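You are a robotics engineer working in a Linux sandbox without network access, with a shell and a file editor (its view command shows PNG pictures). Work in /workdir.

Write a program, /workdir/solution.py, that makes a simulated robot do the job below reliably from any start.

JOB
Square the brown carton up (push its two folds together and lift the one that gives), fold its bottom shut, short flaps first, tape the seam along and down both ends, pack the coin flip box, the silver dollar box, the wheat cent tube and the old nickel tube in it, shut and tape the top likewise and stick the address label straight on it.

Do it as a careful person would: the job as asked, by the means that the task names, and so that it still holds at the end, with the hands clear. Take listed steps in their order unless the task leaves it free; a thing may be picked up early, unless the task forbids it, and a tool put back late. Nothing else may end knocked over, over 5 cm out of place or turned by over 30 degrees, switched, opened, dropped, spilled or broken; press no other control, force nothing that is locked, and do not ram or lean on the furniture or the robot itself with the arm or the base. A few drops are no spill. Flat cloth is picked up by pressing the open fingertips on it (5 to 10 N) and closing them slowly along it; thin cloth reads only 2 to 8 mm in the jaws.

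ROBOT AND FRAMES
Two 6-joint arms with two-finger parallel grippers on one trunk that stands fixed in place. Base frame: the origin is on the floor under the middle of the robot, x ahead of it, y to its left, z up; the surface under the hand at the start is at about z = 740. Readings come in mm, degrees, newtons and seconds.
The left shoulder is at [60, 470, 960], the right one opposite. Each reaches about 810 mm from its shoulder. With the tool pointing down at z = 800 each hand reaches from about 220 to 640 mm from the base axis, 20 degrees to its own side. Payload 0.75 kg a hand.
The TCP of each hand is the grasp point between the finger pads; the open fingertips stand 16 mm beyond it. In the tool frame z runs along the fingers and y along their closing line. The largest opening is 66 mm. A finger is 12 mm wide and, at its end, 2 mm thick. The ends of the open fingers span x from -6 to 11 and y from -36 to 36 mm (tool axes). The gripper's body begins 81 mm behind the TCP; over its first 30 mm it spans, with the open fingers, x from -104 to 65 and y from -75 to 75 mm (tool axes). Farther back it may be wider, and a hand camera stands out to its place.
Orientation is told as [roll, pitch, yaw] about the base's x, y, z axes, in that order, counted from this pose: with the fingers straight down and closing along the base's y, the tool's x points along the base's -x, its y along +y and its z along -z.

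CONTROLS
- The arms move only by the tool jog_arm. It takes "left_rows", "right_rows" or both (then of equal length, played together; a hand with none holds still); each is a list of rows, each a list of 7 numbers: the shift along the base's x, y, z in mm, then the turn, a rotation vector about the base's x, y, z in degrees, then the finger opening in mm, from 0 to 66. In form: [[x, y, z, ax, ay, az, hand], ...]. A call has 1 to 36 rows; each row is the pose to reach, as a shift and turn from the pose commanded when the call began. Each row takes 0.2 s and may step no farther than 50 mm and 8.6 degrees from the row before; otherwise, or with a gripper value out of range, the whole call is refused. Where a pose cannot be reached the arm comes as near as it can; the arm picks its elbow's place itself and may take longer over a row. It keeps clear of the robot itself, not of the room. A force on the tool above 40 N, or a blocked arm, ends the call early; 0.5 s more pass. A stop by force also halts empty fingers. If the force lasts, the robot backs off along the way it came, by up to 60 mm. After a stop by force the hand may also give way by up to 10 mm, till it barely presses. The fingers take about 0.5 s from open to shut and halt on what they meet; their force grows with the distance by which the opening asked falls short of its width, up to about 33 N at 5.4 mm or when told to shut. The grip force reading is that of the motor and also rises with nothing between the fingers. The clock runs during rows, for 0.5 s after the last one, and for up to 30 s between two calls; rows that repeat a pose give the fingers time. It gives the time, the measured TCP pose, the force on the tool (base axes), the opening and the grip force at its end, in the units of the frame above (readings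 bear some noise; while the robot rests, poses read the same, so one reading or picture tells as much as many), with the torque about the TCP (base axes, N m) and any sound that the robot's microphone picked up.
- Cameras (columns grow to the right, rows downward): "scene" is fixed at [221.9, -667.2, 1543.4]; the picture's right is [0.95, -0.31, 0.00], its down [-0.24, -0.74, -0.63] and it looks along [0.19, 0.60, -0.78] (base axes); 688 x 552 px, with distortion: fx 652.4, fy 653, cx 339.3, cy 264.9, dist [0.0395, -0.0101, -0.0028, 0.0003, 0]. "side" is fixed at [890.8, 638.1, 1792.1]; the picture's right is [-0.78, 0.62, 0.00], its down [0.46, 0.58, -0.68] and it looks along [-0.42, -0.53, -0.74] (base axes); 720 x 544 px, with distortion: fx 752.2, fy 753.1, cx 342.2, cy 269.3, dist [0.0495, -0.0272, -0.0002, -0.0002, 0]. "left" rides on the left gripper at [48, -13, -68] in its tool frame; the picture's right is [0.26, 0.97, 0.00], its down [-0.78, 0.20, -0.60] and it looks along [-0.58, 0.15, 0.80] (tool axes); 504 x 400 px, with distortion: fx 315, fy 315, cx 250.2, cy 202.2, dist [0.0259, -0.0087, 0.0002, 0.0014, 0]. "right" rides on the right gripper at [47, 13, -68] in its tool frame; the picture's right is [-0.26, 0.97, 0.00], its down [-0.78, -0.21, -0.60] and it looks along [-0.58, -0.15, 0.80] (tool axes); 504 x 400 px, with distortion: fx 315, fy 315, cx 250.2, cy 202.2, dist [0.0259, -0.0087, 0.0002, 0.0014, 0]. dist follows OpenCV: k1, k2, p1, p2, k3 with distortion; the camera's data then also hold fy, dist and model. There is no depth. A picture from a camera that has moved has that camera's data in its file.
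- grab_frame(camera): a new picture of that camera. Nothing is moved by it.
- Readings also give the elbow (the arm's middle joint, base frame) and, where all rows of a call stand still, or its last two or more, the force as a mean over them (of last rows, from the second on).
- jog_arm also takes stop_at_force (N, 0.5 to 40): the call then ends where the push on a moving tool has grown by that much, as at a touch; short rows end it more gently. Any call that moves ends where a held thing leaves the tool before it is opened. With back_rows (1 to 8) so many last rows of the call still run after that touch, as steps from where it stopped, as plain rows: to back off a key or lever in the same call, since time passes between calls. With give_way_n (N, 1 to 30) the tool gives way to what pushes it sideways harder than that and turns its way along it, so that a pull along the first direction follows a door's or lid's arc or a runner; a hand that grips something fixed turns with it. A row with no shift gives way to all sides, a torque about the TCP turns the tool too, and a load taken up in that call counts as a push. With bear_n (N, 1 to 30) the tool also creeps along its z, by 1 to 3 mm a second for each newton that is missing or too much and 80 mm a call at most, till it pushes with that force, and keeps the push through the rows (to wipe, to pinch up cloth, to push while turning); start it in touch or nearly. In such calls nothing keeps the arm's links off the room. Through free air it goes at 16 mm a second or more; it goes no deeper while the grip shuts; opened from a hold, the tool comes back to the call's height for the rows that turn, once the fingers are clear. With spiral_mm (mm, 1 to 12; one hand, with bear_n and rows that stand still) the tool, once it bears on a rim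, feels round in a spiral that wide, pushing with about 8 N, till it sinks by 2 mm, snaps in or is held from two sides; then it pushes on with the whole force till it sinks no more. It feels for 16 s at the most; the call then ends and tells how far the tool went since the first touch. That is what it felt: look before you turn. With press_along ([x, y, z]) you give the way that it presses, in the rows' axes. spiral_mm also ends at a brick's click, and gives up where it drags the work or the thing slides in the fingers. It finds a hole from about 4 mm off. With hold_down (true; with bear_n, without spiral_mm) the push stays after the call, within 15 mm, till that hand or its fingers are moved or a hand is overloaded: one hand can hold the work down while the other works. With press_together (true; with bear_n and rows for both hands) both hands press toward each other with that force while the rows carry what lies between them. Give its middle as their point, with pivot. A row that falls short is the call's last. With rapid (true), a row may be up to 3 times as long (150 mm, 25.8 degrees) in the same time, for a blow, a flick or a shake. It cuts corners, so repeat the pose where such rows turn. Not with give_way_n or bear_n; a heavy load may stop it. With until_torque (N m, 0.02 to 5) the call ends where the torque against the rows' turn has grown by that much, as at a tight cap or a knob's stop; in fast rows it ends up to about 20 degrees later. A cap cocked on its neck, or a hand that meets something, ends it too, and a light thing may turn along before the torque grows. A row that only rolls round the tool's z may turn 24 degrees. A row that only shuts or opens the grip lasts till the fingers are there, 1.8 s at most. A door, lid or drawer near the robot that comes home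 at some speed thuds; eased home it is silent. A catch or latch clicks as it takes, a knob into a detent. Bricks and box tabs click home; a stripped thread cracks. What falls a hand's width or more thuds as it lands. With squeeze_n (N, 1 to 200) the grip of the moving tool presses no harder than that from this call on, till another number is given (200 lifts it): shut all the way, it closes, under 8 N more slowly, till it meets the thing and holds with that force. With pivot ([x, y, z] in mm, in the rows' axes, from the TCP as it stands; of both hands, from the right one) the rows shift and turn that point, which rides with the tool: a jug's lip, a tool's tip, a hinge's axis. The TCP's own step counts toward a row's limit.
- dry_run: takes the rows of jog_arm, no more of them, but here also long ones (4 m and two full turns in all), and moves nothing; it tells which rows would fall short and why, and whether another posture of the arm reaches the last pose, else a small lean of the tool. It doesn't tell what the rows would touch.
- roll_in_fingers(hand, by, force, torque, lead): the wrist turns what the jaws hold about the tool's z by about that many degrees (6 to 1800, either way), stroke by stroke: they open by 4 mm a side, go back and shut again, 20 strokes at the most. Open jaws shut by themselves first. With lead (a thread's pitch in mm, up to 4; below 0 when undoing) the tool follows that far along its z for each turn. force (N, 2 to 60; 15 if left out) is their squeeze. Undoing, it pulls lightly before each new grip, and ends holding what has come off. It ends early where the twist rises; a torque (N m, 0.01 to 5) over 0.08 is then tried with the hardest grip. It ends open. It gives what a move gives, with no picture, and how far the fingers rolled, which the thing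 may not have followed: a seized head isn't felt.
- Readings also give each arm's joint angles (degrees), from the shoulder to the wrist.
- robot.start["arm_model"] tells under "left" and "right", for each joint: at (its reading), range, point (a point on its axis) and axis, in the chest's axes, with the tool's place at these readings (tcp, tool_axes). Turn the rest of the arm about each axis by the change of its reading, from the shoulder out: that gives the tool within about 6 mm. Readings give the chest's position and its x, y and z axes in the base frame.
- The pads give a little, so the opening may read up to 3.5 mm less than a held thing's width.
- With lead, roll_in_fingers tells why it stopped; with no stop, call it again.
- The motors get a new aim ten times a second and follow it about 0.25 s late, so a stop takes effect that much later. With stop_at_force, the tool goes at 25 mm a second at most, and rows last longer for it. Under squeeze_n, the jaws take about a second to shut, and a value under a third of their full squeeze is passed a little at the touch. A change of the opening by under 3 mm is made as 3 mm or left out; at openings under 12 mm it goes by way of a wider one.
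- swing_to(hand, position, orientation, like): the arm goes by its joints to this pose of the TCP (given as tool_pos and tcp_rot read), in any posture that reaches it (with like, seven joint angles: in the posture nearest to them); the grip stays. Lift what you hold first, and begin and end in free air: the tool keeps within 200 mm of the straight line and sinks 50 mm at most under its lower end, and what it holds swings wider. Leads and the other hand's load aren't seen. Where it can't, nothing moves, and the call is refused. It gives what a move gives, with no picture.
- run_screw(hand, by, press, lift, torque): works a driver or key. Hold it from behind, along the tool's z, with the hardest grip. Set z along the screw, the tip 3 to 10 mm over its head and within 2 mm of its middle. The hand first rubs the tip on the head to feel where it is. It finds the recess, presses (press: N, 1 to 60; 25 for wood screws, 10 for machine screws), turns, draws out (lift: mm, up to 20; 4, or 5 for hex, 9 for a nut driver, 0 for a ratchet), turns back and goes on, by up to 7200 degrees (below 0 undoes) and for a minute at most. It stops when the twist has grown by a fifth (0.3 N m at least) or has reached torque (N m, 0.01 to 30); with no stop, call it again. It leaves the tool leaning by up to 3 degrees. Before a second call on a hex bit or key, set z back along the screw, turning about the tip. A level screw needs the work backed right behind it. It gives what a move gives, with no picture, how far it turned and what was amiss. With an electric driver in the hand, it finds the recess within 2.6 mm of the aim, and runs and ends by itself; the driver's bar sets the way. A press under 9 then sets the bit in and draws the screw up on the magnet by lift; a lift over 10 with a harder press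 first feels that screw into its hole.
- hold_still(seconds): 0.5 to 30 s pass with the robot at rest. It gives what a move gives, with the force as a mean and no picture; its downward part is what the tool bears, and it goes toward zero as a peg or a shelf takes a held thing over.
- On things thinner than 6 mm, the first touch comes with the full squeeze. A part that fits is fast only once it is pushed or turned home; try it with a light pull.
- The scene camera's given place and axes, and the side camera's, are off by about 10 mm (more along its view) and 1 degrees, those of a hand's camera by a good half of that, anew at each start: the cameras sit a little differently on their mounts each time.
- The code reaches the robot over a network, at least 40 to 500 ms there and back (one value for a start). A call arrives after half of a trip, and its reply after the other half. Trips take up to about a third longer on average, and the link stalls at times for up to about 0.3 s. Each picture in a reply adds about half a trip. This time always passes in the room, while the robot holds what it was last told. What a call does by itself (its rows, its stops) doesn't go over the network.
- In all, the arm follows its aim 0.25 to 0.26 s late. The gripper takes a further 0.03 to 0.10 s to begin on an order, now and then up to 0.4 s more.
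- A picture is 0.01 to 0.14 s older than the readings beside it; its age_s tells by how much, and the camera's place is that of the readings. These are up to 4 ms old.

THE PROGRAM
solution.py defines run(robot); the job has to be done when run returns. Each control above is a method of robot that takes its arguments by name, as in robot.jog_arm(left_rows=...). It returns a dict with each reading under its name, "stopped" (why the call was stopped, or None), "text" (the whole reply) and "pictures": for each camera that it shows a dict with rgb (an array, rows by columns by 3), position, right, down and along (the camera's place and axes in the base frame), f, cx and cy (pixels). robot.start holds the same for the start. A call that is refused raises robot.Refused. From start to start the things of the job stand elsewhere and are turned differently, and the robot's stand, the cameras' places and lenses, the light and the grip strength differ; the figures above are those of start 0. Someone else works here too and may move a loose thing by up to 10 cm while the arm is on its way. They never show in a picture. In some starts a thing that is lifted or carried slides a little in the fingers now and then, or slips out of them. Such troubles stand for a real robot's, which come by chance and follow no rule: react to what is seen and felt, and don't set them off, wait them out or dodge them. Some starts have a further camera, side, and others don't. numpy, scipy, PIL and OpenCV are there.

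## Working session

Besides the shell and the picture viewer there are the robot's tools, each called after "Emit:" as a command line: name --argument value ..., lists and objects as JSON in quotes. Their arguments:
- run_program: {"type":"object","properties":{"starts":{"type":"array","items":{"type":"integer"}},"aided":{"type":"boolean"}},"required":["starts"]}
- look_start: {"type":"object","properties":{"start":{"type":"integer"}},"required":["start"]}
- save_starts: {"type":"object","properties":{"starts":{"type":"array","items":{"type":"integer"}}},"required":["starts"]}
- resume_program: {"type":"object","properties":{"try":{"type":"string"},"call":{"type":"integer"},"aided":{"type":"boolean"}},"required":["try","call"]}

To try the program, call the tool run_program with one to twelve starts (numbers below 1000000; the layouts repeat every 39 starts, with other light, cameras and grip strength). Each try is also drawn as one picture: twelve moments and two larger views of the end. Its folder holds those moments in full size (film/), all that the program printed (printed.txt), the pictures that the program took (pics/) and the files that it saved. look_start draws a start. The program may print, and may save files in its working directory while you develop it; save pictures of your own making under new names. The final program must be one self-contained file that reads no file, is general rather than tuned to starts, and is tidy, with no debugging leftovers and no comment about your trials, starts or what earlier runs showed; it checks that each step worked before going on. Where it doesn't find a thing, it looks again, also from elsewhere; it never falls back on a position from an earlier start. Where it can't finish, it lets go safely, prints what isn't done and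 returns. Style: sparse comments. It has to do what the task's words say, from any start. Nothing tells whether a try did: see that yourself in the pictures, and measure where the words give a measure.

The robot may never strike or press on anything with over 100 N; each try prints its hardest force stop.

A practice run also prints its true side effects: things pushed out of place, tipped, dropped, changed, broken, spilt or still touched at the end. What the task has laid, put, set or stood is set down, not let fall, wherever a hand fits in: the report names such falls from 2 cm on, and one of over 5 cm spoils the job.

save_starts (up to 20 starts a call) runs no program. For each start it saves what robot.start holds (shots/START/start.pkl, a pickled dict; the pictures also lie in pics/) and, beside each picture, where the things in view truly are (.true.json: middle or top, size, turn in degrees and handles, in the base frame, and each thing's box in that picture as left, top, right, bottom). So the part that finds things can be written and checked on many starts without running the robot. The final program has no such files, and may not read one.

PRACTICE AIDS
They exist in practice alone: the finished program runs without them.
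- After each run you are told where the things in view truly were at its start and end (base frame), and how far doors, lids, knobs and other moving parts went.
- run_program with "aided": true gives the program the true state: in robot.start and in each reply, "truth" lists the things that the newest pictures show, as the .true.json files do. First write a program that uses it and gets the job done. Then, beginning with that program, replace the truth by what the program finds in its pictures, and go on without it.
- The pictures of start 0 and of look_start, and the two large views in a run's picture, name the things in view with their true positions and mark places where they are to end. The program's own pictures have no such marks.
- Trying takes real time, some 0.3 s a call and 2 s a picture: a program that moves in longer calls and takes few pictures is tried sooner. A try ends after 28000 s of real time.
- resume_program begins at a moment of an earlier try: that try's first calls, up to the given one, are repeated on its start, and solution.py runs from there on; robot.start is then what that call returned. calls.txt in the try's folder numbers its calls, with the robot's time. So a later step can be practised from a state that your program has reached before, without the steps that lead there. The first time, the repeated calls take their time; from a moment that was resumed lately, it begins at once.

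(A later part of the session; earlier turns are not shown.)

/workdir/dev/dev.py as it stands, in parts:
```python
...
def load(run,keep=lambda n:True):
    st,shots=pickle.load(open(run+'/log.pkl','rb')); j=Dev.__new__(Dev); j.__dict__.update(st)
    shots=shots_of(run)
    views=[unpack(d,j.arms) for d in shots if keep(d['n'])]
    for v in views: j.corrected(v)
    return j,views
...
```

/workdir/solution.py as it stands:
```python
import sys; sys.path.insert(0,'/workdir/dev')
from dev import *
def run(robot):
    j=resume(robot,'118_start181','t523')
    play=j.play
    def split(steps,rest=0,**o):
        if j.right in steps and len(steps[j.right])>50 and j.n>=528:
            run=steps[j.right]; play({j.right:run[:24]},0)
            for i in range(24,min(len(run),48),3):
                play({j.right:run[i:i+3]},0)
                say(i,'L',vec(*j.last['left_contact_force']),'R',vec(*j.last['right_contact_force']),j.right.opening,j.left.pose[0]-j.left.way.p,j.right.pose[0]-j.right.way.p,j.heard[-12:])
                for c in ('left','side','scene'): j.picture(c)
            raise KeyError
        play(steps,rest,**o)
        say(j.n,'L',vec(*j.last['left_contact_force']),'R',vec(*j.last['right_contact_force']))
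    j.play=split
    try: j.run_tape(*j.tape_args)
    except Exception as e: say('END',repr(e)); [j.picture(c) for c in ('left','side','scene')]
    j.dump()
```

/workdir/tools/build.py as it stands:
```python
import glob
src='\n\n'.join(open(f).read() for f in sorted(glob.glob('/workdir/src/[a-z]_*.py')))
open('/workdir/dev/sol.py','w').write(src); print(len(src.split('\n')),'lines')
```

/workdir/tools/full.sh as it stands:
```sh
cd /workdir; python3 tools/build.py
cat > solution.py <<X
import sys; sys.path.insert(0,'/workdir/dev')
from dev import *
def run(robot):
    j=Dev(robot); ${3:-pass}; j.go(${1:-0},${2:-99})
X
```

```bash
cd /workdir && cat dev/dev.py && cat tools/brief.sh && ls shots | wc -l && python3 - <<'E'
import pickle,glob
n=0;m=0
for f in glob.glob('/workdir/shots/*/start.pkl'):
    s=pickle.load(open(f,'rb')); n+=1; m+='side' in s['pictures']
print(n,m)
E
```

```text
"""development harness: logging, saving and resuming"""
import sys,pickle,os,time,cv2,numpy as np
sys.path.insert(0,'/workdir/dev')
import sol
from sol import *
np.set_printoptions(precision=1,suppress=True,linewidth=170)
OUT=open('out.txt','a',buffering=1)
def say(*a,**k): print(*a,file=OUT,**k)
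sol.say=say
def pack(v):
    d=dict(v.__dict__); d['cache']={}; d['rgb']=cv2.imencode('.png',v.rgb)[1]; d['arm']=v.arm and v.arm.name; d['postures']={a.name:x for a,x in v.postures.items()}; return d
def unpack(d,arms):
    v=View.__new__(View); v.__dict__.update(d); v.rgb=cv2.imdecode(d['rgb'],1); A={a.name:a for a in arms}; v.arm=A.get(d['arm']); v.postures={A[n]:x for n,x in d['postures'].items()}; v.cache={}; return v
class Dev(Job):
    n=0; t=0; truth={}; times={}
    def __init__(s,robot):
        super().__init__(robot); s.truth={}; s.shots=[]; s.cases=[]; s.note(robot.start)
    def note(s,r):
        for t in r.get('truth') or []: s.truth[t['name']]=dict(t,n=s.n)
        s.t=r.get('t',s.t)
    def call(s,control,**k):
        s.n+=1
        t0,t1=time.time(),s.t
        try: r=super().call(control,**k)
        except Exception as e: say(f'#{s.n} EXC',control,e); s.n-=0; raise
        s.note(r); s.reply=r
        s.times[control]=s.times.get(control,0)+vec(1,time.time()-t0,s.t-t1,len(k.get('left_rows') or k.get('right_rows') or ())*.2)
        if 'left_tool_pos' in r: s.last={k:v for k,v in r.items() if k not in('pictures','truth')}
        for a in s.arms:
            if norm(vec(*r.get(a.name+'_contact_force',[0])))>29 and control!='grab_frame': say(f'#{s.n} F{a.name[0]}%.0f'%norm(vec(*r[a.name+'_contact_force'])),end=' ')
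        if r.get('stopped'): say(f'#{s.n} STOP',r['stopped'][:150])
        x=[l for l in r.get('text','').split('\n') if l and not l.startswith(('left_','right_','t:','chest','left joints','right joints','stopped','stops so far','heard'))]
        if x and control!='grab_frame': say(f'#{s.n} TEXT',*[l[:200] for l in x])
        if s.watch and control!='grab_frame': s.peek(*[a for a in s.arms if a.name+'_rows' in k])
        return r
    def check(s,reply,arms):
        with open('rests.pkl','ab') as f:
            for a in arms: pickle.dump(dict(n=s.n,arm=a.name,goal=a.goal,sense=a.sense,push=a.push,sent=a.sent,read=a.read,offset=a.offset,held=len(a.held),rows=reply.get('heard'),err=a.pose[0]-a.way.p),f)
        super().check(reply,arms)
    watch=()
    def peek(s,*arms):
        n=s.n; T={}
        for c in s.watch:
            r=s.call('grab_frame',camera=c); T.update({t['name']:t for t in r.get('truth') or []})
            cv2.imwrite(f'w_{n:04d}_{c}.jpg',r['pictures'][c]['rgb'][...,::-1])
        c=T.get('brown carton')
        say(f'#{n}',*[f"{a.name[0]} {a.pose[0]} w{a.opening:.1f} F{vec(*s.last[a.name+'_contact_force'])}" for a in arms],c and (c['centre'],c['yaw'],c['tilt']),' '.join(''.join(w[0] for w in k.split()[2:-1])+'%.0f'%t['now'] for k,t in T.items() if k.endswith(('flap','wall'))))
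    def picture(s,name):
        v=super().picture(name); v.n=s.n; v.truth=s.reply.get('truth'); s.shots.append({'n':v.n}); f=open('shots.pkl','ab'); pickle.dump(pack(v),f); f.close(); return v
    def state(s): return {k:v for k,v in s.__dict__.items() if k not in('robot','shots','reply','views') and not callable(v)}
    def fresh(s,views): return {t['name']:t for v in views for t in v.truth or []}
    def recognise(s,name,views,reach=None):
        t0=time.time(); seek=s.seek; got=[]; s.seek=lambda *a:got.append(seek(*a)) or got[0]
        try: ok=super().recognise(name,views,reach)
        finally: del s.seek
        f=got[0]; tr=true_pose(name,s.fresh(views)); e=''
        if tr is not None: e=f.pose[:len(tr)]-tr; e[2]=wrap(e[2],90 if 'dollar' in name else 180 if name in GOODS or name=='board' else 360)
        s.cases.append(('thing',name,[v.n for v in views],f,tr))
        say(f'#{s.n} {name}',f.pose,'m%.0f'%f.match,'err',e,'' if ok else 'MISSED'); return ok
    def see_box(s,expected,arms=None,**k):
        n=s.n
        try: V=super().see_box(expected,arms,**k)
        except Failed: say(f'#{s.n} box MISSED',sol.LAST.pose,'m%.0f'%sol.LAST.match,s.truth.get('brown carton')); raise
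        finally: s.cases.append(('box',expected,[v['n'] for v in s.shots if v['n']>n],k))
        say(f'#{s.n} box',s.box.pose,'m%.0f'%sol.LAST.match,box_error(s.box,s.fresh(V))); return V
    def see_roll(s):
        n=s.n
        try: super().see_roll()
        finally: say(f'#{s.n} roll',s.quarters,s.box.pose,'m%.0f'%sol.LAST.match,box_error(s.box,{k:t for k,t in s.truth.items() if t['n']>n}))
    def see_carton(s,**k):
        n=s.n; near=s.sleeve
        try: return super().see_carton(**k)
        finally:
            s.cases.append(('sleeve',near,[v['n'] for v in s.shots if v['n']>n])); T={k:t for k,t in s.truth.items() if t['n']>n}
            say(f'#{s.n} sleeve',s.sleeve,'true m%.0f'%sol.LAST.match,*[(T[k]['centre'],T[k]['yaw'],T[k]['tilt']) for k in T if k=='brown carton'],*[T[k]['now'] for k in T if k.endswith('wall')])
    def go(s,first=0,last=99):
        try:
            for i,(_,step) in enumerate(s.steps()):
                if first<=i<=last:
                    t0=time.time(); step(); s.save(str(i)); say(f'== {i} {step.__name__} done, real {time.time()-t0:.0f}')
        except Exception:
            import traceback; say(traceback.format_exc()[-700:])
        finally: s.dump(); say('doubts',s.doubts,'times',{k:np.round(v).tolist() for k,v in s.times.items()})
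    def save(s,name):
        pickle.dump(s.state(),open(f'st_{name}.pkl','wb')); say('SAVED',name,'call',s.n,'t',s.t,end=' ') 
    def grip(s,arm,width,**k):
        r=super().grip(arm,width,**k)
        if width==0 and r>6: say(f'  grip {arm.name[0]} {r:.1f} {s.last[arm.name+"_finger_force"]}N',end=' ')
        return r
    def see_gun(s):
        f=super().see_gun(); t=s.truth.get('red tape gun'); say('   true gun tilt',t and (t['tilt'],s.n-t['n'])); return f
    def run_tape(s,grip,first):
        s.tape_args=grip,first; s.save('t%d'%s.n); say()
        return super().run_tape(grip,first)
    def dump(s): pickle.dump((s.state(),s.shots),open('log.pkl','wb'))
def shots_of(run):
    if not os.path.exists(run+'/shots.pkl'): return pickle.load(open(run+'/log.pkl','rb'))[1]
    f=open(run+'/shots.pkl','rb'); shots=[]
    while f.peek(1): shots.append(pickle.load(f))
    return shots
def load(run,keep=lambda n:True):
    st,shots=pickle.load(open(run+'/log.pkl','rb')); j=Dev.__new__(Dev); j.__dict__.update(st)
    shots=shots_of(run)
    views=[unpack(d,j.arms) for d in shots if keep(d['n'])]
    for v in views: j.corrected(v)
    return j,views
class Fake:
    """stands in for the robot: goes where it is told"""
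    Refused=RuntimeError
    def __init__(s,n): s.start=pickle.load(open(f'/workdir/shots/{n}/start.pkl','rb'))
def resume(robot,run,name):
    j=Dev.__new__(Dev); j.__dict__.update(pickle.load(open(f'/workdir/runs/{run}/st_{name}.pkl','rb'))); j.__dict__.setdefault("excuses",{}); j.robot=robot; j.shots=[]; j.cases=[]; j.note(robot.start); j.reply=robot.start
    for a in j.arms: a.take(robot.start); a.__dict__.setdefault('trim',np.zeros(6)); a.__dict__.setdefault('idle',True); a.__dict__.setdefault('in_step',True)
    return j
def true_flat(j):
    T={k:t for k,t in j.truth.items() if t['n']==j.n}
    if 'brown carton' in T: t=T['brown carton']; return vec(*t['centre'][:2],t['yaw'])
    t=T['brown carton back wall']; c=np.array(t['centre']); a=unit(level(np.array(t['pivot'])-c)); return vec(*(c-150*a)[:2],azimuth_of(a))

_search=sol.search
def search_(*a,**k): sol.LAST=_search(*a,**k); return sol.LAST
sol.search=search_
def true_pose(name,T):
    def tr(n,d=0,dyaw=0,key='centre'):
        if n in T: t=T[n]; return vec(*(np.reshape(t[key],-1)+d*heading(t['yaw']+dyaw))[:2],t['yaw']+dyaw)
    if name in GOODS: return np.r_[tr(name,0,90*('tube' in name)),T[name]['foot_top_z'][0]] if name in T else None
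    return {'carton':lambda:tr('brown carton',75),'gun':lambda:tr('red tape gun',key='handles'),'feeder':lambda:tr('address label',0,90),'board':lambda:tr('goods board'),'leaflet':lambda:tr('carton leaflet',-95,90)}.get(name,lambda:None)()
def box_error(b,T):
    o={}
    for k,t in T.items():
        if k.endswith(('bottom' if b.height>UPRIGHT else 'top')+' flap'):
            n=min(('left','right','near','far'),key=lambda n:norm(getattr(b,n).hinge-t['pivot'])); f=getattr(b,n); d=f.hinge-t['pivot']
            o[n]=f"{n[0]}{t['now']:.0f}({d@b.along:.0f},{d@b.across:.0f},{d[2]:.0f})"
    return 'true '+' '.join(o[n] for n in('left','right','near','far') if n in o)
# brief.sh RUN: troubles, tapes and ends of each start
cd /workdir
for d in runs/$1_start*; do echo "=== $d"; grep -h "TROUBLE\|STOP\|TEXT\|EXC\|MISSED\|Error\|Failed\|label\|doubts\|heard\|tape \[" $d/out.txt | grep -v "left the tool" | awk '/tape \[/ && NF>9 {m=999; for(i=2;i<=NF;i++){x=$i; gsub(/[\[\]]/,"",x); if(x!="" && x+0<m) m=x+0}; printf " top min %d",m; next} /tape \[/ {printf "%s",$0; t++; if(t%2==0) print ""; next} {print}' | sed 's/ times .*//; s/heard//g; s/\[ *\([-0-9.]*\) *[-0-9.]* *\([-0-9.]*\) *\]   /(\1,\2)/g' | cut -c1-${2:-170}; done
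39
39 39
```

```bash
cd /workdir && sh tools/full.sh 0 99 "j.fixed_cameras=['scene'] if int(robot.start['pictures']['scene']['rgb'].sum())%5<3 else j.fixed_cameras; say('CAMERAS',j.fixed_cameras)" && cat solution.py
```

```text
2508 lines
import sys; sys.path.insert(0,'/workdir/dev')
from dev import *
def run(robot):
    j=Dev(robot); j.fixed_cameras=['scene'] if int(robot.start['pictures']['scene']['rgb'].sum())%5<3 else j.fixed_cameras; say('CAMERAS',j.fixed_cameras); j.go(0,99)
```

Emit:
run_program --starts '[239,236,220,205,208,211,212,218,224,229]' --aided true

```text
start 239: the program ran to its end; ended at 1329 s after 517 calls; force stops 0; side effects: none; picture: runs/120_start239/film.png
truly, at the start (base frame, mm): brown carton middle [471.0, -133.0, 742.0], turned -94.0 degrees; coin flip box middle [474.0, 116.0, 768.0], turned -88.0 degrees; brown carton inside top [429.0, -130.0, 818.0], turned -94.0 degrees; silver dollar box middle [382.0, 113.0, 761.0], turned -88.0 degrees; wheat cent tube middle [426.0, 258.0, 762.0], turned -88.0 degrees; old nickel tube middle [428.0, 198.0, 762.0], turned -88.0 degrees; address label middle [570.0, 165.0, 815.0], turned -85.0 degrees; goods board middle [428.0, 176.0, 744.0], turned -88.0 degrees; brown carton left bottom flap middle [392.0, -92.0, 748.0], turned to 0.0 degrees (shut 90.0, open 0.0); brown carton front bottom flap middle [385.0, -127.0, 742.0], turned to 0.0 degrees (shut 90.0, open 0.0); brown carton back bottom flap middle [374.0, -276.0, 751.0], turned to 0.0 degrees (shut 90.0, open 0.0); brown carton left wall middle [474.0, -98.0, 748.0], turned to 2.0 degrees (shut 90.0, open 0.0); label feeder middle [596.0, 167.0, 777.0], turned -85.0 degrees; brown carton right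 bottom flap middle [375.0, -312.0, 744.0], turned to -0.0 degrees (shut 90.0, open 0.0); brown carton back wall middle [460.0, -283.0, 751.0], turned to 178.0 degrees (shut 90.0, open 0.0); brown carton left top flap middle [556.0, -104.0, 748.0], turned to 0.0 degrees (shut 90.0, open 0.0)
truly, at the end (base frame, mm): brown carton middle [375.0, -207.0, 790.0], turned 127.0 degrees; coin flip box middle [458.0, -145.0, 763.0], turned -144.0 degrees; brown carton inside top [436.0, -161.0, 748.0], turned 127.0 degrees; silver dollar box middle [459.0, -144.0, 796.0], turned 36.0 degrees; wheat cent tube middle [428.0, -102.0, 761.0], turned -54.0 degrees; old nickel tube middle [493.0, -183.0, 761.0], turned -55.0 degrees; address label middle [416.0, -174.0, 840.0], turned -143.0 degrees; red tape gun middle [495.0, -486.0, 769.0], turned -15.0 degrees; brown carton left top flap middle [480.0, -219.0, 834.0], turned to 90.0 degrees (shut 90.0, open 0.0); brown carton front top flap middle [405.0, -184.0, 838.0], turned to 90.3 degrees (shut 90.0, open 0.0); brown carton left wall middle [504.0, -249.0, 790.0], turned to 89.5 degrees (shut 90.0, open 0.0); goods board middle [428.0, 176.0, 744.0], turned -88.0 degrees
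truly, parts that move: brown carton left bottom flap turns from 90 (shut) to 0 (open) degrees: 0 at the start, 0 to 154.4 on the way, 89.7 at the end; brown carton front bottom flap turns from 90 (shut) to 0 (open) degrees: 0 at the start, -0.9 to 90.3 on the way, 90 at the end; brown carton back bottom flap turns from 90 (shut) to 0 (open) degrees: 0 at the start, -1.7 to 90.3 on the way, 90 at the end; brown carton left wall turns from 90 (shut) to 0 (open) degrees: 2 at the start, 2 to 135 on the way, 89.5 at the end; brown carton right bottom flap turns from 90 (shut) to 0 (open) degrees: -0 at the start, -1.3 to 155 on the way, 89.8 at the end; brown carton back wall turns from 90 (shut) to 0 (open) degrees: 178 at the start, 45 to 178 on the way, 90.5 at the end; brown carton left top flap turns from 90 (shut) to 0 (open) degrees: 0 at the start, -3.1 to 139.7 on the way, 90 at the end; brown carton front top flap turns from 90 (shut) to 0 (open) degrees: 0 at the start, -0.2 to 90.6 on the way, 90.3 at the end

start 236: the program ran to its end; ended at 1461 s after 674 calls; force stops 0; side effects: none; picture: runs/120_start236/film.png
truly, at the start (base frame, mm): brown carton middle [433.0, -208.0, 742.0], turned -92.0 degrees; coin flip box middle [340.0, 139.0, 768.0], turned 93.0 degrees; brown carton inside top [391.0, -207.0, 818.0], turned -92.0 degrees; silver dollar box middle [431.0, 145.0, 761.0], turned 93.0 degrees; wheat cent tube middle [391.0, -2.0, 762.0], turned 93.0 degrees; old nickel tube middle [388.0, 58.0, 762.0], turned 93.0 degrees; address label middle [543.0, 27.0, 815.0], turned -75.0 degrees; goods board middle [387.0, 80.0, 744.0], turned 93.0 degrees; brown carton left bottom flap middle [352.0, -171.0, 748.0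], turned to 0.0 degrees (shut 90.0, open 0.0); label feeder middle [569.0, 34.0, 777.0], turned -75.0 degrees; brown carton front bottom flap middle [347.0, -206.0, 742.0], turned to 0.0 degrees (shut 90.0, open 0.0); brown carton left wall middle [434.0, -173.0, 748.0], turned to 2.0 degrees (shut 90.0, open 0.0); brown carton back bottom flap middle [343.0, -356.0, 751.0], turned to 0.0 degrees (shut 90.0, open 0.0); brown carton back wall middle [430.0, -358.0, 751.0], turned to 178.0 degrees (shut 90.0, open 0.0); brown carton left top flap middle [517.0, -175.0, 748.0], turned to 0.0 degrees (shut 90.0, open 0.0); brown carton right bottom flap middle [346.0, -391.0, 744.0], turned to -0.0 degrees (shut 90.0, open 0.0)
truly, at the end (base frame, mm): brown carton middle [392.0, -237.0, 790.0], turned 127.0 degrees; address label middle [436.0, -205.0, 840.0], turned -142.0 degrees; red tape gun middle [440.0, -546.0, 769.0], turned 15.0 degrees; brown carton left top flap middle [497.0, -249.0, 834.0], turned to 90.0 degrees (shut 90.0, open 0.0); brown carton front top flap middle [422.0, -214.0, 838.0], turned to 90.3 degrees (shut 90.0, open 0.0); brown carton left wall middle [521.0, -279.0, 790.0], turned to 89.4 degrees (shut 90.0, open 0.0); brown carton back top flap middle [483.0, -166.0, 838.0], turned to 90.1 degrees (shut 90.0, open 0.0)
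truly, parts that move: brown carton left bottom flap turns from 90 (shut) to 0 (open) degrees: 0 at the start, -1.4 to 154.3 on the way, 89.7 at the end; brown carton front bottom flap turns from 90 (shut) to 0 (open) degrees: 0 at the start, -1.7 to 90.3 on the way, 90 at the end; brown carton left wall turns from 90 (shut) to 0 (open) degrees: 2 at the start, 2 to 135 on the way, 89.4 at the end; brown carton back bottom flap turns from 90 (shut) to 0 (open) degrees: 0 at the start, -1.8 to 90.4 on the way, 90 at the end; brown carton back wall turns from 90 (shut) to 0 (open) degrees: 178 at the start, 45 to 178 on the way, 90.6 at the end; brown carton left top flap turns from 90 (shut) to 0 (open) degrees: 0 at the start, -1.3 to 139.7 on the way, 90 at the end; brown carton right bottom flap turns from 90 (shut) to 0 (open) degrees: -0 at the start, -2.3 to 153.2 on the way, 89.8 at the end; brown carton front top flap turns from 90 (shut) to 0 (open) degrees: 0 at the start, -0.7 to 90.4 on the way, 90.3 at the end

start 220: the program ran to its end; ended at 1222 s after 493 calls; force stops 0; side effects: none; picture: runs/120_start220/film.png
truly, at the start (base frame, mm): brown carton middle [395.0, -117.0, 742.0], turned -105.0 degrees; coin flip box middle [393.0, 109.0, 768.0], turned -77.0 degrees; brown carton inside top [354.0, -106.0, 818.0], turned -105.0 degrees; silver dollar box middle [303.0, 89.0, 761.0], turned -77.0 degrees; wheat cent tube middle [318.0, 240.0, 762.0], turned -77.0 degrees; old nickel tube middle [332.0, 182.0, 762.0], turned -77.0 degrees; address label middle [501.0, 195.0, 815.0], turned -80.0 degrees; goods board middle [336.0, 160.0, 744.0], turned -77.0 degrees; label feeder middle [527.0, 200.0, 777.0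], turned -80.0 degrees; brown carton left bottom flap middle [324.0, -62.0, 748.0], turned to 0.0 degrees (shut 90.0, open 0.0); brown carton front bottom flap middle [312.0, -95.0, 742.0], turned to 0.0 degrees (shut 90.0, open 0.0); brown carton left wall middle [404.0, -83.0, 748.0], turned to 2.0 degrees (shut 90.0, open 0.0); brown carton back bottom flap middle [274.0, -240.0, 751.0], turned to 0.0 degrees (shut 90.0, open 0.0); brown carton back wall middle [358.0, -262.0, 751.0], turned to 178.0 degrees (shut 90.0, open 0.0); brown carton right bottom flap middle [269.0, -275.0, 744.0], turned to -0.0 degrees (shut 90.0, open 0.0); brown carton left top flap middle [484.0, -104.0, 748.0], turned to 0.0 degrees (shut 90.0, open 0.0)
truly, at the end (base frame, mm): brown carton middle [338.0, -231.0, 790.0], turned 116.0 degrees; coin flip box middle [432.0, -183.0, 763.0], turned -155.0 degrees; brown carton inside top [407.0, -197.0, 748.0], turned 116.0 degrees; silver dollar box middle [432.0, -185.0, 796.0], turned -155.0 degrees; wheat cent tube middle [408.0, -135.0, 761.0], turned -67.0 degrees; old nickel tube middle [457.0, -229.0, 761.0], turned -68.0 degrees; address label middle [383.0, -205.0, 840.0], turned -154.0 degrees; red tape gun middle [364.0, -544.0, 769.0], turned 7.0 degrees; brown carton left top flap middle [439.0, -263.0, 834.0], turned to 90.0 degrees (shut 90.0, open 0.0); brown carton left wall middle [456.0, -297.0, 790.0], turned to 89.5 degrees (shut 90.0, open 0.0); brown carton front top flap middle [372.0, -214.0, 838.0], turned to 90.3 degrees (shut 90.0, open 0.0); brown carton back top flap middle [441.0, -179.0, 838.0], turned to 90.1 degrees (shut 90.0, open 0.0); brown carton left bottom flap middle [439.0, -263.0, 745.0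], turned to 89.7 degrees (shut 90.0, open 0.0); label feeder middle [527.0, 200.0, 777.0], turned -80.0 degrees; brown carton front bottom flap middle [372.0, -214.0, 742.0], turned to 90.0 degrees (shut 90.0, open 0.0); brown carton right top flap middle [374.0, -131.0, 834.0], turned to 90.0 degrees (shut 90.0, open 0.0)
truly, parts that move: brown carton left bottom flap turns from 90 (shut) to 0 (open) degrees: 0 at the start, -4.4 to 154.8 on the way, 89.7 at the end; brown carton front bottom flap turns from 90 (shut) to 0 (open) degrees: 0 at the start, -1 to 90.3 on the way, 90 at the end; brown carton left wall turns from 90 (shut) to 0 (open) degrees: 2 at the start, 2 to 135 on the way, 89.5 at the end; brown carton back bottom flap turns from 90 (shut) to 0 (open) degrees: 0 at the start, -1.8 to 90.3 on the way, 90 at the end; brown carton back wall turns from 90 (shut) to 0 (open) degrees: 178 at the start, 45 to 178 on the way, 90.5 at the end; brown carton right bottom flap turns from 90 (shut) to 0 (open) degrees: -0 at the start, -2.1 to 155.6 on the way, 89.7 at the end; brown carton left top flap turns from 90 (shut) to 0 (open) degrees: 0 at the start, -3.8 to 139.7 on the way, 90 at the end; brown carton right wall turns from 90 (shut) to 0 (open) degrees: 2 at the start, 2 to 135 on the way, 89.5 at the end

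start 205: the program ran to its end; ended at 1440 s after 605 calls; force stops 0; side effects: none; picture: runs/120_start205/film.png
truly, at the start (base frame, mm): brown carton middle [476.0, -90.0, 742.0], turned -88.0 degrees; coin flip box middle [400.0, 181.0, 768.0], turned -78.0 degrees; brown carton inside top [434.0, -91.0, 818.0], turned -88.0 degrees; silver dollar box middle [310.0, 161.0, 761.0], turned -78.0 degrees; wheat cent tube middle [327.0, 312.0, 762.0], turned -78.0 degrees; old nickel tube middle [339.0, 254.0, 762.0], turned -78.0 degrees; address label middle [519.0, 214.0, 815.0], turned -104.0 degrees; brown carton left bottom flap middle [393.0, -58.0, 748.0], turned to 0.0 degrees (shut 90.0, open 0.0); brown carton front bottom flap middle [390.0, -93.0, 742.0], turned to 0.0 degrees (shut 90.0, open 0.0); label feeder middle [544.0, 208.0, 777.0], turned -104.0 degrees; brown carton left wall middle [475.0, -55.0, 748.0], turned to 2.0 degrees (shut 90.0, open 0.0); goods board middle [344.0, 232.0, 744.0], turned -78.0 degrees; brown carton back bottom flap middle [394.0, -243.0, 751.0], turned to 0.0 degrees (shut 90.0, open 0.0); brown carton left top flap middle [557.0, -52.0, 748.0], turned to 0.0 degrees (shut 90.0, open 0.0); brown carton back wall middle [481.0, -240.0, 751.0], turned to 178.0 degrees (shut 90.0, open 0.0); brown carton front top flap middle [562.0, -87.0, 742.0], turned to 0.0 degrees (shut 90.0, open 0.0)
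truly, at the end (base frame, mm): brown carton middle [370.0, -214.0, 790.0], turned 128.0 degrees; address label middle [410.0, -184.0, 840.0], turned -142.0 degrees; red tape gun middle [459.0, -474.0, 769.0], turned -15.0 degrees; brown carton left top flap middle [476.0, -225.0, 834.0], turned to 90.0 degrees (shut 90.0, open 0.0); brown carton front top flap middle [400.0, -191.0, 838.0], turned to 90.3 degrees (shut 90.0, open 0.0); label feeder middle [544.0, 208.0, 777.0], turned -104.0 degrees; brown carton left wall middle [499.0, -255.0, 790.0], turned to 89.7 degrees (shut 90.0, open 0.0); goods board middle [344.0, 232.0, 744.0], turned -78.0 degrees
truly, parts that move: brown carton left bottom flap turns from 90 (shut) to 0 (open) degrees: 0 at the start, -0.5 to 153.6 on the way, 89.7 at the end; brown carton front bottom flap turns from 90 (shut) to 0 (open) degrees: 0 at the start, -1.7 to 90.3 on the way, 90 at the end; brown carton left wall turns from 90 (shut) to 0 (open) degrees: 2 at the start, 2 to 135 on the way, 89.7 at the end; brown carton back bottom flap turns from 90 (shut) to 0 (open) degrees: 0 at the start, -1.7 to 90.3 on the way, 90 at the end; brown carton left top flap turns from 90 (shut) to 0 (open) degrees: 0 at the start, -1.5 to 139.7 on the way, 90 at the end; brown carton back wall turns from 90 (shut) to 0 (open) degrees: 178 at the start, 45 to 178 on the way, 90.3 at the end; brown carton front top flap turns from 90 (shut) to 0 (open) degrees: 0 at the start, 0 to 90.5 on the way, 90.3 at the end; brown carton right bottom flap turns from 90 (shut) to 0 (open) degrees: -0 at the start, -2.3 to 155.7 on the way, 89.7 at the end

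start 208: the program ran to its end; ended at 1221 s after 526 calls; force stops 0; side effects: none; picture: runs/120_start208/film.png
truly, at the start (base frame, mm): brown carton middle [429.0, -141.0, 742.0], turned -108.0 degrees; coin flip box middle [391.0, 61.0, 768.0], turned -99.0 degrees; brown carton inside top [389.0, -128.0, 818.0], turned -108.0 degrees; silver dollar box middle [300.0, 75.0, 761.0], turned -99.0 degrees; wheat cent tube middle [370.0, 210.0, 762.0], turned -99.0 degrees; old nickel tube middle [361.0, 150.0, 762.0], turned -99.0 degrees; address label middle [517.0, 120.0, 815.0], turned -97.0 degrees; goods board middle [357.0, 129.0, 744.0], turned -99.0 degrees; brown carton left bottom flap middle [362.0, -82.0, 748.0], turned to 0.0 degrees (shut 90.0, open 0.0); brown carton front bottom flap middle [347.0, -114.0, 742.0], turned to 0.0 degrees (shut 90.0, open 0.0); label feeder middle [543.0, 117.0, 777.0], turned -97.0 degrees; brown carton back bottom flap middle [300.0, -256.0, 751.0], turned to 0.0 degrees (shut 90.0, open 0.0); brown carton left wall middle [440.0, -108.0, 748.0], turned to 2.0 degrees (shut 90.0, open 0.0); brown carton right bottom flap middle [292.0, -291.0, 744.0], turned to -0.0 degrees (shut 90.0, open 0.0); brown carton back wall middle [381.0, -283.0, 751.0], turned to 178.0 degrees (shut 90.0, open 0.0); brown carton left top flap middle [518.0, -134.0, 748.0], turned to 0.0 degrees (shut 90.0, open 0.0)
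truly, at the end (base frame, mm): brown carton middle [374.0, -205.0, 790.0], turned 128.0 degrees; address label middle [414.0, -168.0, 840.0], turned -142.0 degrees; red tape gun middle [459.0, -532.0, 769.0], turned 5.0 degrees; brown carton left top flap middle [479.0, -215.0, 834.0], turned to 90.0 degrees (shut 90.0, open 0.0); brown carton front top flap middle [404.0, -182.0, 838.0], turned to 90.3 degrees (shut 90.0, open 0.0); brown carton left wall middle [503.0, -245.0, 790.0], turned to 89.5 degrees (shut 90.0, open 0.0)
truly, parts that move: brown carton left bottom flap turns from 90 (shut) to 0 (open) degrees: 0 at the start, -2.4 to 156.2 on the way, 89.7 at the end; brown carton front bottom flap turns from 90 (shut) to 0 (open) degrees: 0 at the start, -0.7 to 90.3 on the way, 90 at the end; brown carton back bottom flap turns from 90 (shut) to 0 (open) degrees: 0 at the start, -1.6 to 90.3 on the way, 90 at the end; brown carton left wall turns from 90 (shut) to 0 (open) degrees: 2 at the start, 2 to 135 on the way, 89.5 at the end; brown carton right bottom flap turns from 90 (shut) to 0 (open) degrees: -0 at the start, -1.1 to 153.9 on the way, 89.7 at the end; brown carton back wall turns from 90 (shut) to 0 (open) degrees: 178 at the start, 45 to 178 on the way, 90.5 at the end; brown carton left top flap turns from 90 (shut) to 0 (open) degrees: 0 at the start, -5.3 to 139.7 on the way, 90 at the end; brown carton front top flap turns from 90 (shut) to 0 (open) degrees: 0 at the start, 0 to 90.5 on the way, 90.3 at the end

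start 211: the program ran to its end; ended at 1285 s after 546 calls; force stops 0; side effects: none; picture: runs/120_start211/film.png
truly, at the start (base frame, mm): coin flip box middle [338.0, 142.0, 768.0], turned 119.0 degrees; brown carton inside top [460.0, -216.0, 818.0], turned -90.0 degrees; silver dollar box middle [418.0, 186.0, 761.0], turned 119.0 degrees; wheat cent tube middle [445.0, 37.0, 762.0], turned 119.0 degrees; old nickel tube middle [416.0, 89.0, 762.0], turned 119.0 degrees; address label middle [609.0, 70.0, 815.0], turned -56.0 degrees; brown carton left bottom flap middle [420.0, -182.0, 748.0], turned to 0.0 degrees (shut 90.0, open 0.0); brown carton front bottom flap middle [416.0, -217.0, 742.0], turned to 0.0 degrees (shut 90.0, open 0.0); goods board middle [406.0, 109.0, 744.0], turned 119.0 degrees; brown carton left wall middle [502.0, -181.0, 748.0], turned to 2.0 degrees (shut 90.0, open 0.0); brown carton back bottom flap middle [417.0, -367.0, 751.0], turned to 0.0 degrees (shut 90.0, open 0.0); brown carton back wall middle [504.0, -366.0, 751.0], turned to 178.0 degrees (shut 90.0, open 0.0); brown carton left top flap middle [584.0, -180.0, 748.0], turned to 0.0 degrees (shut 90.0, open 0.0); brown carton front top flap middle [589.0, -215.0, 742.0], turned to 0.0 degrees (shut 90.0, open 0.0); label feeder middle [631.0, 84.0, 777.0], turned -56.0 degrees; brown carton back top flap middle [590.0, -365.0, 751.0], turned to 0.0 degrees (shut 90.0, open 0.0)
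truly, at the end (base frame, mm): brown carton middle [354.0, -233.0, 790.0], turned 127.0 degrees; coin flip box middle [437.0, -167.0, 763.0], turned -145.0 degrees; brown carton inside top [416.0, -187.0, 748.0], turned 127.0 degrees; silver dollar box middle [439.0, -166.0, 796.0], turned 35.0 degrees; wheat cent tube middle [406.0, -122.0, 761.0], turned -55.0 degrees; old nickel tube middle [472.0, -209.0, 761.0], turned 125.0 degrees; address label middle [397.0, -198.0, 840.0], turned -142.0 degrees; red tape gun middle [520.0, -572.0, 769.0], turned 13.0 degrees; brown carton left top flap middle [459.0, -246.0, 834.0], turned to 90.0 degrees (shut 90.0, open 0.0); brown carton front top flap middle [385.0, -210.0, 838.0], turned to 90.3 degrees (shut 90.0, open 0.0); brown carton left wall middle [482.0, -276.0, 790.0], turned to 89.4 degrees (shut 90.0, open 0.0); brown carton back top flap middle [446.0, -163.0, 838.0], turned to 90.1 degrees (shut 90.0, open 0.0); brown carton left bottom flap middle [459.0, -246.0, 745.0], turned to 89.7 degrees (shut 90.0, open 0.0)
truly, parts that move: brown carton left bottom flap turns from 90 (shut) to 0 (open) degrees: 0 at the start, 0 to 155.2 on the way, 89.7 at the end; brown carton front bottom flap turns from 90 (shut) to 0 (open) degrees: 0 at the start, -1.3 to 90.3 on the way, 90 at the end; brown carton left wall turns from 90 (shut) to 0 (open) degrees: 2 at the start, 2 to 135 on the way, 89.4 at the end; brown carton back bottom flap turns from 90 (shut) to 0 (open) degrees: 0 at the start, -1.7 to 90.4 on the way, 90 at the end; brown carton back wall turns from 90 (shut) to 0 (open) degrees: 178 at the start, 45 to 178 on the way, 90.6 at the end; brown carton left top flap turns from 90 (shut) to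 0 (open) degrees: 0 at the start, 0 to 139.7 on the way, 90 at the end; brown carton front top flap turns from 90 (shut) to 0 (open) degrees: 0 at the start, 0 to 90.3 on the way, 90.3 at the end; brown carton back top flap turns from 90 (shut) to 0 (open) degrees: 0 at the start, -1.9 to 90.3 on the way, 90.1 at the end

start 212: the program ran to its end; ended at 1259 s after 507 calls; force stops 0; side effects: none; picture: runs/120_start212/film.png
truly, at the start (base frame, mm): brown carton middle [370.0, -188.0, 742.0], turned -102.0 degrees; coin flip box middle [408.0, 92.0, 768.0], turned -85.0 degrees; brown carton inside top [329.0, -179.0, 818.0], turned -102.0 degrees; silver dollar box middle [317.0, 84.0, 761.0], turned -85.0 degrees; wheat cent tube middle [352.0, 231.0, 762.0], turned -85.0 degrees; old nickel tube middle [358.0, 171.0, 762.0], turned -85.0 degrees; address label middle [527.0, 124.0, 815.0], turned -119.0 degrees; goods board middle [359.0, 150.0, 744.0], turned -85.0 degrees; label feeder middle [549.0, 111.0, 777.0], turned -119.0 degrees; brown carton left bottom flap middle [297.0, -136.0, 748.0], turned to 0.0 degrees (shut 90.0, open 0.0); brown carton left wall middle [377.0, -154.0, 748.0], turned to 2.0 degrees (shut 90.0, open 0.0); brown carton front bottom flap middle [286.0, -170.0, 742.0], turned to 0.0 degrees (shut 90.0, open 0.0); brown carton left top flap middle [458.0, -172.0, 748.0], turned to 0.0 degrees (shut 90.0, open 0.0); brown carton front top flap middle [454.0, -207.0, 742.0], turned to 0.0 degrees (shut 90.0, open 0.0); brown carton back bottom flap middle [253.0, -316.0, 751.0], turned to 0.0 degrees (shut 90.0, open 0.0); brown carton back wall middle [338.0, -335.0, 751.0], turned to 178.0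 degrees (shut 90.0, open 0.0)
truly, at the end (base frame, mm): brown carton middle [300.0, -244.0, 790.0], turned 120.0 degrees; coin flip box middle [390.0, -194.0, 763.0], turned -150.0 degrees; brown carton inside top [367.0, -206.0, 748.0], turned 120.0 degrees; wheat cent tube middle [362.0, -147.0, 761.0], turned -61.0 degrees; old nickel tube middle [418.0, -239.0, 761.0], turned 118.0 degrees; address label middle [349.0, -221.0, 840.0], turned -150.0 degrees; red tape gun middle [402.0, -584.0, 769.0], turned 15.0 degrees; brown carton left top flap middle [403.0, -270.0, 834.0], turned to 90.0 degrees (shut 90.0, open 0.0); brown carton left wall middle [422.0, -303.0, 790.0], turned to 89.6 degrees (shut 90.0, open 0.0); brown carton front top flap middle [334.0, -225.0, 838.0], turned to 90.3 degrees (shut 90.0, open 0.0); brown carton back top flap middle [400.0, -186.0, 838.0], turned to 90.2 degrees (shut 90.0, open 0.0); brown carton left bottom flap middle [403.0, -270.0, 745.0], turned to 89.7 degrees (shut 90.0, open 0.0); brown carton front bottom flap middle [334.0, -225.0, 742.0], turned to 90.0 degrees (shut 90.0, open 0.0); brown carton right top flap middle [331.0, -142.0, 834.0], turned to 90.0 degrees (shut 90.0, open 0.0)
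truly, parts that move: brown carton left bottom flap turns from 90 (shut) to 0 (open) degrees: 0 at the start, 0 to 154.4 on the way, 89.7 at the end; brown carton left wall turns from 90 (shut) to 0 (open) degrees: 2 at the start, 2 to 135 on the way, 89.6 at the end; brown carton front bottom flap turns from 90 (shut) to 0 (open) degrees: 0 at the start, -2.8 to 90.3 on the way, 90 at the end; brown carton left top flap turns from 90 (shut) to 0 (open) degrees: 0 at the start, -0.4 to 139.7 on the way, 90 at the end; brown carton front top flap turns from 90 (shut) to 0 (open) degrees: 0 at the start, 0 to 90.5 on the way, 90.3 at the end; brown carton back bottom flap turns from 90 (shut) to 0 (open) degrees: 0 at the start, -6.2 to 90.4 on the way, 90 at the end; brown carton back wall turns from 90 (shut) to 0 (open) degrees: 178 at the start, 45 to 178 on the way, 90.4 at the end; brown carton right bottom flap turns from 90 (shut) to 0 (open) degrees: -0 at the start, -1.9 to 154.8 on the way, 89.7 at the end

start 218: the program ran to its end; ended at 1557 s after 596 calls; force stops 0; side effects: none; picture: runs/120_start218/film.png
truly, at the start (base frame, mm): brown carton middle [499.0, -215.0, 742.0], turned -107.0 degrees; coin flip box middle [446.0, 106.0, 768.0], turned -105.0 degrees; brown carton inside top [459.0, -203.0, 818.0], turned -107.0 degrees; silver dollar box middle [357.0, 130.0, 761.0], turned -105.0 degrees; wheat cent tube middle [442.0, 257.0, 762.0], turned -105.0 degrees; old nickel tube middle [426.0, 199.0, 762.0], turned -105.0 degrees; address label middle [623.0, 37.0, 815.0], turned -90.0 degrees; brown carton left bottom flap middle [430.0, -157.0, 748.0], turned to 0.0 degrees (shut 90.0, open 0.0); brown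 carton front bottom flap middle [417.0, -190.0, 742.0], turned to 0.0 degrees (shut 90.0, open 0.0); brown carton back bottom flap middle [374.0, -333.0, 751.0], turned to 0.0 degrees (shut 90.0, open 0.0); brown carton left wall middle [509.0, -181.0, 748.0], turned to 2.0 degrees (shut 90.0, open 0.0); goods board middle [420.0, 178.0, 744.0], turned -105.0 degrees; brown carton back wall middle [456.0, -358.0, 751.0], turned to 178.0 degrees (shut 90.0, open 0.0); brown carton right bottom flap middle [367.0, -368.0, 744.0], turned to -0.0 degrees (shut 90.0, open 0.0); brown carton left top flap middle [588.0, -205.0, 748.0], turned to 0.0 degrees (shut 90.0, open 0.0); brown carton right wall middle [446.0, -392.0, 744.0], turned to 2.0 degrees (shut 90.0, open 0.0)
truly, at the end (base frame, mm): brown carton middle [376.0, -209.0, 790.0], turned 128.0 degrees; address label middle [417.0, -176.0, 840.0], turned -142.0 degrees; red tape gun middle [469.0, -570.0, 769.0], turned 11.0 degrees; brown carton left top flap middle [482.0, -219.0, 834.0], turned to 90.0 degrees (shut 90.0, open 0.0); brown carton front top flap middle [406.0, -185.0, 838.0], turned to 90.3 degrees (shut 90.0, open 0.0); brown carton left wall middle [505.0, -249.0, 790.0], turned to 89.5 degrees (shut 90.0, open 0.0); goods board middle [420.0, 178.0, 744.0], turned -105.0 degrees
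truly, parts that move: brown carton left bottom flap turns from 90 (shut) to 0 (open) degrees: 0 at the start, -3 to 156.5 on the way, 89.7 at the end; brown carton front bottom flap turns from 90 (shut) to 0 (open) degrees: 0 at the start, -0.9 to 90.3 on the way, 90 at the end; brown carton back bottom flap turns from 90 (shut) to 0 (open) degrees: 0 at the start, -1.7 to 90.4 on the way, 90 at the end; brown carton left wall turns from 90 (shut) to 0 (open) degrees: 2 at the start, 2 to 135 on the way, 89.5 at the end; brown carton back wall turns from 90 (shut) to 0 (open) degrees: 178 at the start, 45 to 178 on the way, 90.5 at the end; brown carton right bottom flap turns from 90 (shut) to 0 (open) degrees: -0 at the start, -2.9 to 154.8 on the way, 89.7 at the end; brown carton left top flap turns from 90 (shut) to 0 (open) degrees: 0 at the start, -3.2 to 139.7 on the way, 90 at the end; brown carton right wall turns from 90 (shut) to 0 (open) degrees: 2 at the start, 2 to 135 on the way, 89.5 at the end

start 224: the program ran to its end; ended at 1194 s after 510 calls; force stops 0; side effects: none; picture: runs/120_start224/film.png
truly, at the start (base frame, mm): brown carton middle [409.0, -163.0, 742.0], turned -92.0 degrees; coin flip box middle [302.0, 216.0, 768.0], turned 101.0 degrees; brown carton inside top [367.0, -161.0, 818.0], turned -92.0 degrees; silver dollar box middle [392.0, 234.0, 761.0], turned 101.0 degrees; wheat cent tube middle [373.0, 83.0, 762.0], turned 101.0 degrees; old nickel tube middle [361.0, 142.0, 762.0], turned 101.0 degrees; address label middle [547.0, 97.0, 815.0], turned -116.0 degrees; goods board middle [357.0, 163.0, 744.0], turned 101.0 degrees; brown carton left bottom flap middle [328.0, -124.0,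 748.0], turned to 0.0 degrees (shut 90.0, open 0.0); label feeder middle [570.0, 86.0, 777.0], turned -116.0 degrees; brown carton front bottom flap middle [323.0, -159.0, 742.0], turned to 0.0 degrees (shut 90.0, open 0.0); brown carton left wall middle [411.0, -128.0, 748.0], turned to 2.0 degrees (shut 90.0, open 0.0); brown carton left top flap middle [493.0, -131.0, 748.0], turned to 0.0 degrees (shut 90.0, open 0.0); brown carton front top flap middle [496.0, -166.0, 742.0], turned to 0.0 degrees (shut 90.0, open 0.0); brown carton back bottom flap middle [317.0, -309.0, 751.0], turned to 0.0 degrees (shut 90.0, open 0.0); brown carton back wall middle [403.0, -312.0, 751.0], turned to 178.0 degrees (shut 90.0, open 0.0)
truly, at the end (base frame, mm): brown carton middle [360.0, -206.0, 790.0], turned 127.0 degrees; coin flip box middle [443.0, -141.0, 763.0], turned 35.0 degrees; brown carton inside top [421.0, -160.0, 748.0], turned 127.0 degrees; silver dollar box middle [446.0, -141.0, 796.0], turned 35.0 degrees; wheat cent tube middle [410.0, -97.0, 761.0], turned 127.0 degrees; old nickel tube middle [478.0, -182.0, 761.0], turned 124.0 degrees; address label middle [400.0, -170.0, 840.0], turned -142.0 degrees; red tape gun middle [433.0, -596.0, 769.0], turned 2.0 degrees; brown carton left top flap middle [465.0, -218.0, 834.0], turned to 90.0 degrees (shut 90.0, open 0.0); brown carton front top flap middle [390.0, -183.0, 838.0], turned to 90.3 degrees (shut 90.0, open 0.0); brown carton left wall middle [489.0, -248.0, 790.0], turned to 89.5 degrees (shut 90.0, open 0.0)
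truly, parts that move: brown carton left bottom flap turns from 90 (shut) to 0 (open) degrees: 0 at the start, -2.8 to 154.4 on the way, 89.7 at the end; brown carton front bottom flap turns from 90 (shut) to 0 (open) degrees: 0 at the start, -1.9 to 90.3 on the way, 90 at the end; brown carton left wall turns from 90 (shut) to 0 (open) degrees: 2 at the start, 2 to 135 on the way, 89.5 at the end; brown carton left top flap turns from 90 (shut) to 0 (open) degrees: 0 at the start, -5.3 to 139.8 on the way, 90 at the end; brown carton front top flap turns from 90 (shut) to 0 (open) degrees: 0 at the start, -0.1 to 90.4 on the way, 90.3 at the end; brown carton back bottom flap turns from 90 (shut) to 0 (open) degrees: 0 at the start, -1.7 to 90.3 on the way, 90 at the end; brown carton back wall turns from 90 (shut) to 0 (open) degrees: 178 at the start, 45 to 178 on the way, 90.5 at the end; brown carton right bottom flap turns from 90 (shut) to 0 (open) degrees: -0 at the start, -0 to 153.5 on the way, 89.7 at the end

start 229: the program ran to its end; ended at 1264 s after 527 calls; force stops 0; side effects: none; picture: runs/120_start229/film.png
truly, at the start (base frame, mm): brown carton middle [440.0, -99.0, 742.0], turned -89.0 degrees; coin flip box middle [447.0, 195.0, 768.0], turned 2.0 degrees; brown carton inside top [398.0, -100.0, 818.0], turned -89.0 degrees; silver dollar box middle [450.0, 103.0, 761.0], turned 2.0 degrees; wheat cent tube middle [304.0, 147.0, 762.0], turned 2.0 degrees; old nickel tube middle [364.0, 149.0, 762.0], turned 2.0 degrees; address label middle [571.0, 213.0, 815.0], turned -100.0 degrees; goods board middle [386.0, 149.0, 744.0], turned 2.0 degrees; brown carton left bottom flap middle [357.0, -66.0, 748.0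], turned to 0.0 degrees (shut 90.0, open 0.0); brown carton front bottom flap middle [353.0, -101.0, 742.0], turned to 0.0 degrees (shut 90.0, open 0.0); brown carton left wall middle [439.0, -64.0, 748.0], turned to 2.0 degrees (shut 90.0, open 0.0); brown carton back bottom flap middle [356.0, -251.0, 751.0], turned to 0.0 degrees (shut 90.0, open 0.0); brown carton right bottom flap middle [361.0, -286.0, 744.0], turned to -0.0 degrees (shut 90.0, open 0.0); brown carton back wall middle [443.0, -249.0, 751.0], turned to 178.0 degrees (shut 90.0, open 0.0); label feeder middle [597.0, 209.0, 777.0], turned -100.0 degrees; brown carton left top flap middle [521.0, -63.0, 748.0], turned to 0.0 degrees (shut 90.0, open 0.0)
truly, at the end (base frame, mm): brown carton middle [377.0, -191.0, 790.0], turned 129.0 degrees; brown carton inside top [437.0, -143.0, 748.0], turned 129.0 degrees; silver dollar box middle [459.0, -122.0, 796.0], turned 127.0 degrees; wheat cent tube middle [425.0, -79.0, 761.0], turned -55.0 degrees; old nickel tube middle [494.0, -162.0, 761.0], turned -53.0 degrees; address label middle [417.0, -159.0, 840.0], turned -140.0 degrees; red tape gun middle [479.0, -431.0, 769.0], turned 14.0 degrees; brown carton left top flap middle [483.0, -200.0, 834.0], turned to 90.0 degrees (shut 90.0, open 0.0); brown carton front top flap middle [407.0, -167.0, 838.0], turned to 90.3 degrees (shut 90.0, open 0.0); brown carton left wall middle [507.0, -229.0, 790.0], turned to 89.5 degrees (shut 90.0, open 0.0); label feeder middle [597.0, 209.0, 777.0], turned -100.0 degrees
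truly, parts that move: brown carton left bottom flap turns from 90 (shut) to 0 (open) degrees: 0 at the start, -2.7 to 156.4 on the way, 89.7 at the end; brown carton front bottom flap turns from 90 (shut) to 0 (open) degrees: 0 at the start, -3.4 to 90.4 on the way, 90 at the end; brown carton left wall turns from 90 (shut) to 0 (open) degrees: 2 at the start, 2 to 135 on the way, 89.5 at the end; brown carton back bottom flap turns from 90 (shut) to 0 (open) degrees: 0 at the start, -1.6 to 90.4 on the way, 90 at the end; brown carton right bottom flap turns from 90 (shut) to 0 (open) degrees: -0 at the start, -1.5 to 154.9 on the way, 89.7 at the end; brown carton back wall turns from 90 (shut) to 0 (open) degrees: 178 at the start, 45 to 178 on the way, 90.5 at the end; brown carton left top flap turns from 90 (shut) to 0 (open) degrees: 0 at the start, -1.8 to 139.7 on the way, 90 at the end; brown carton right wall turns from 90 (shut) to 0 (open) degrees: 2 at the start, 2 to 135 on the way, 89.5 at the end
```

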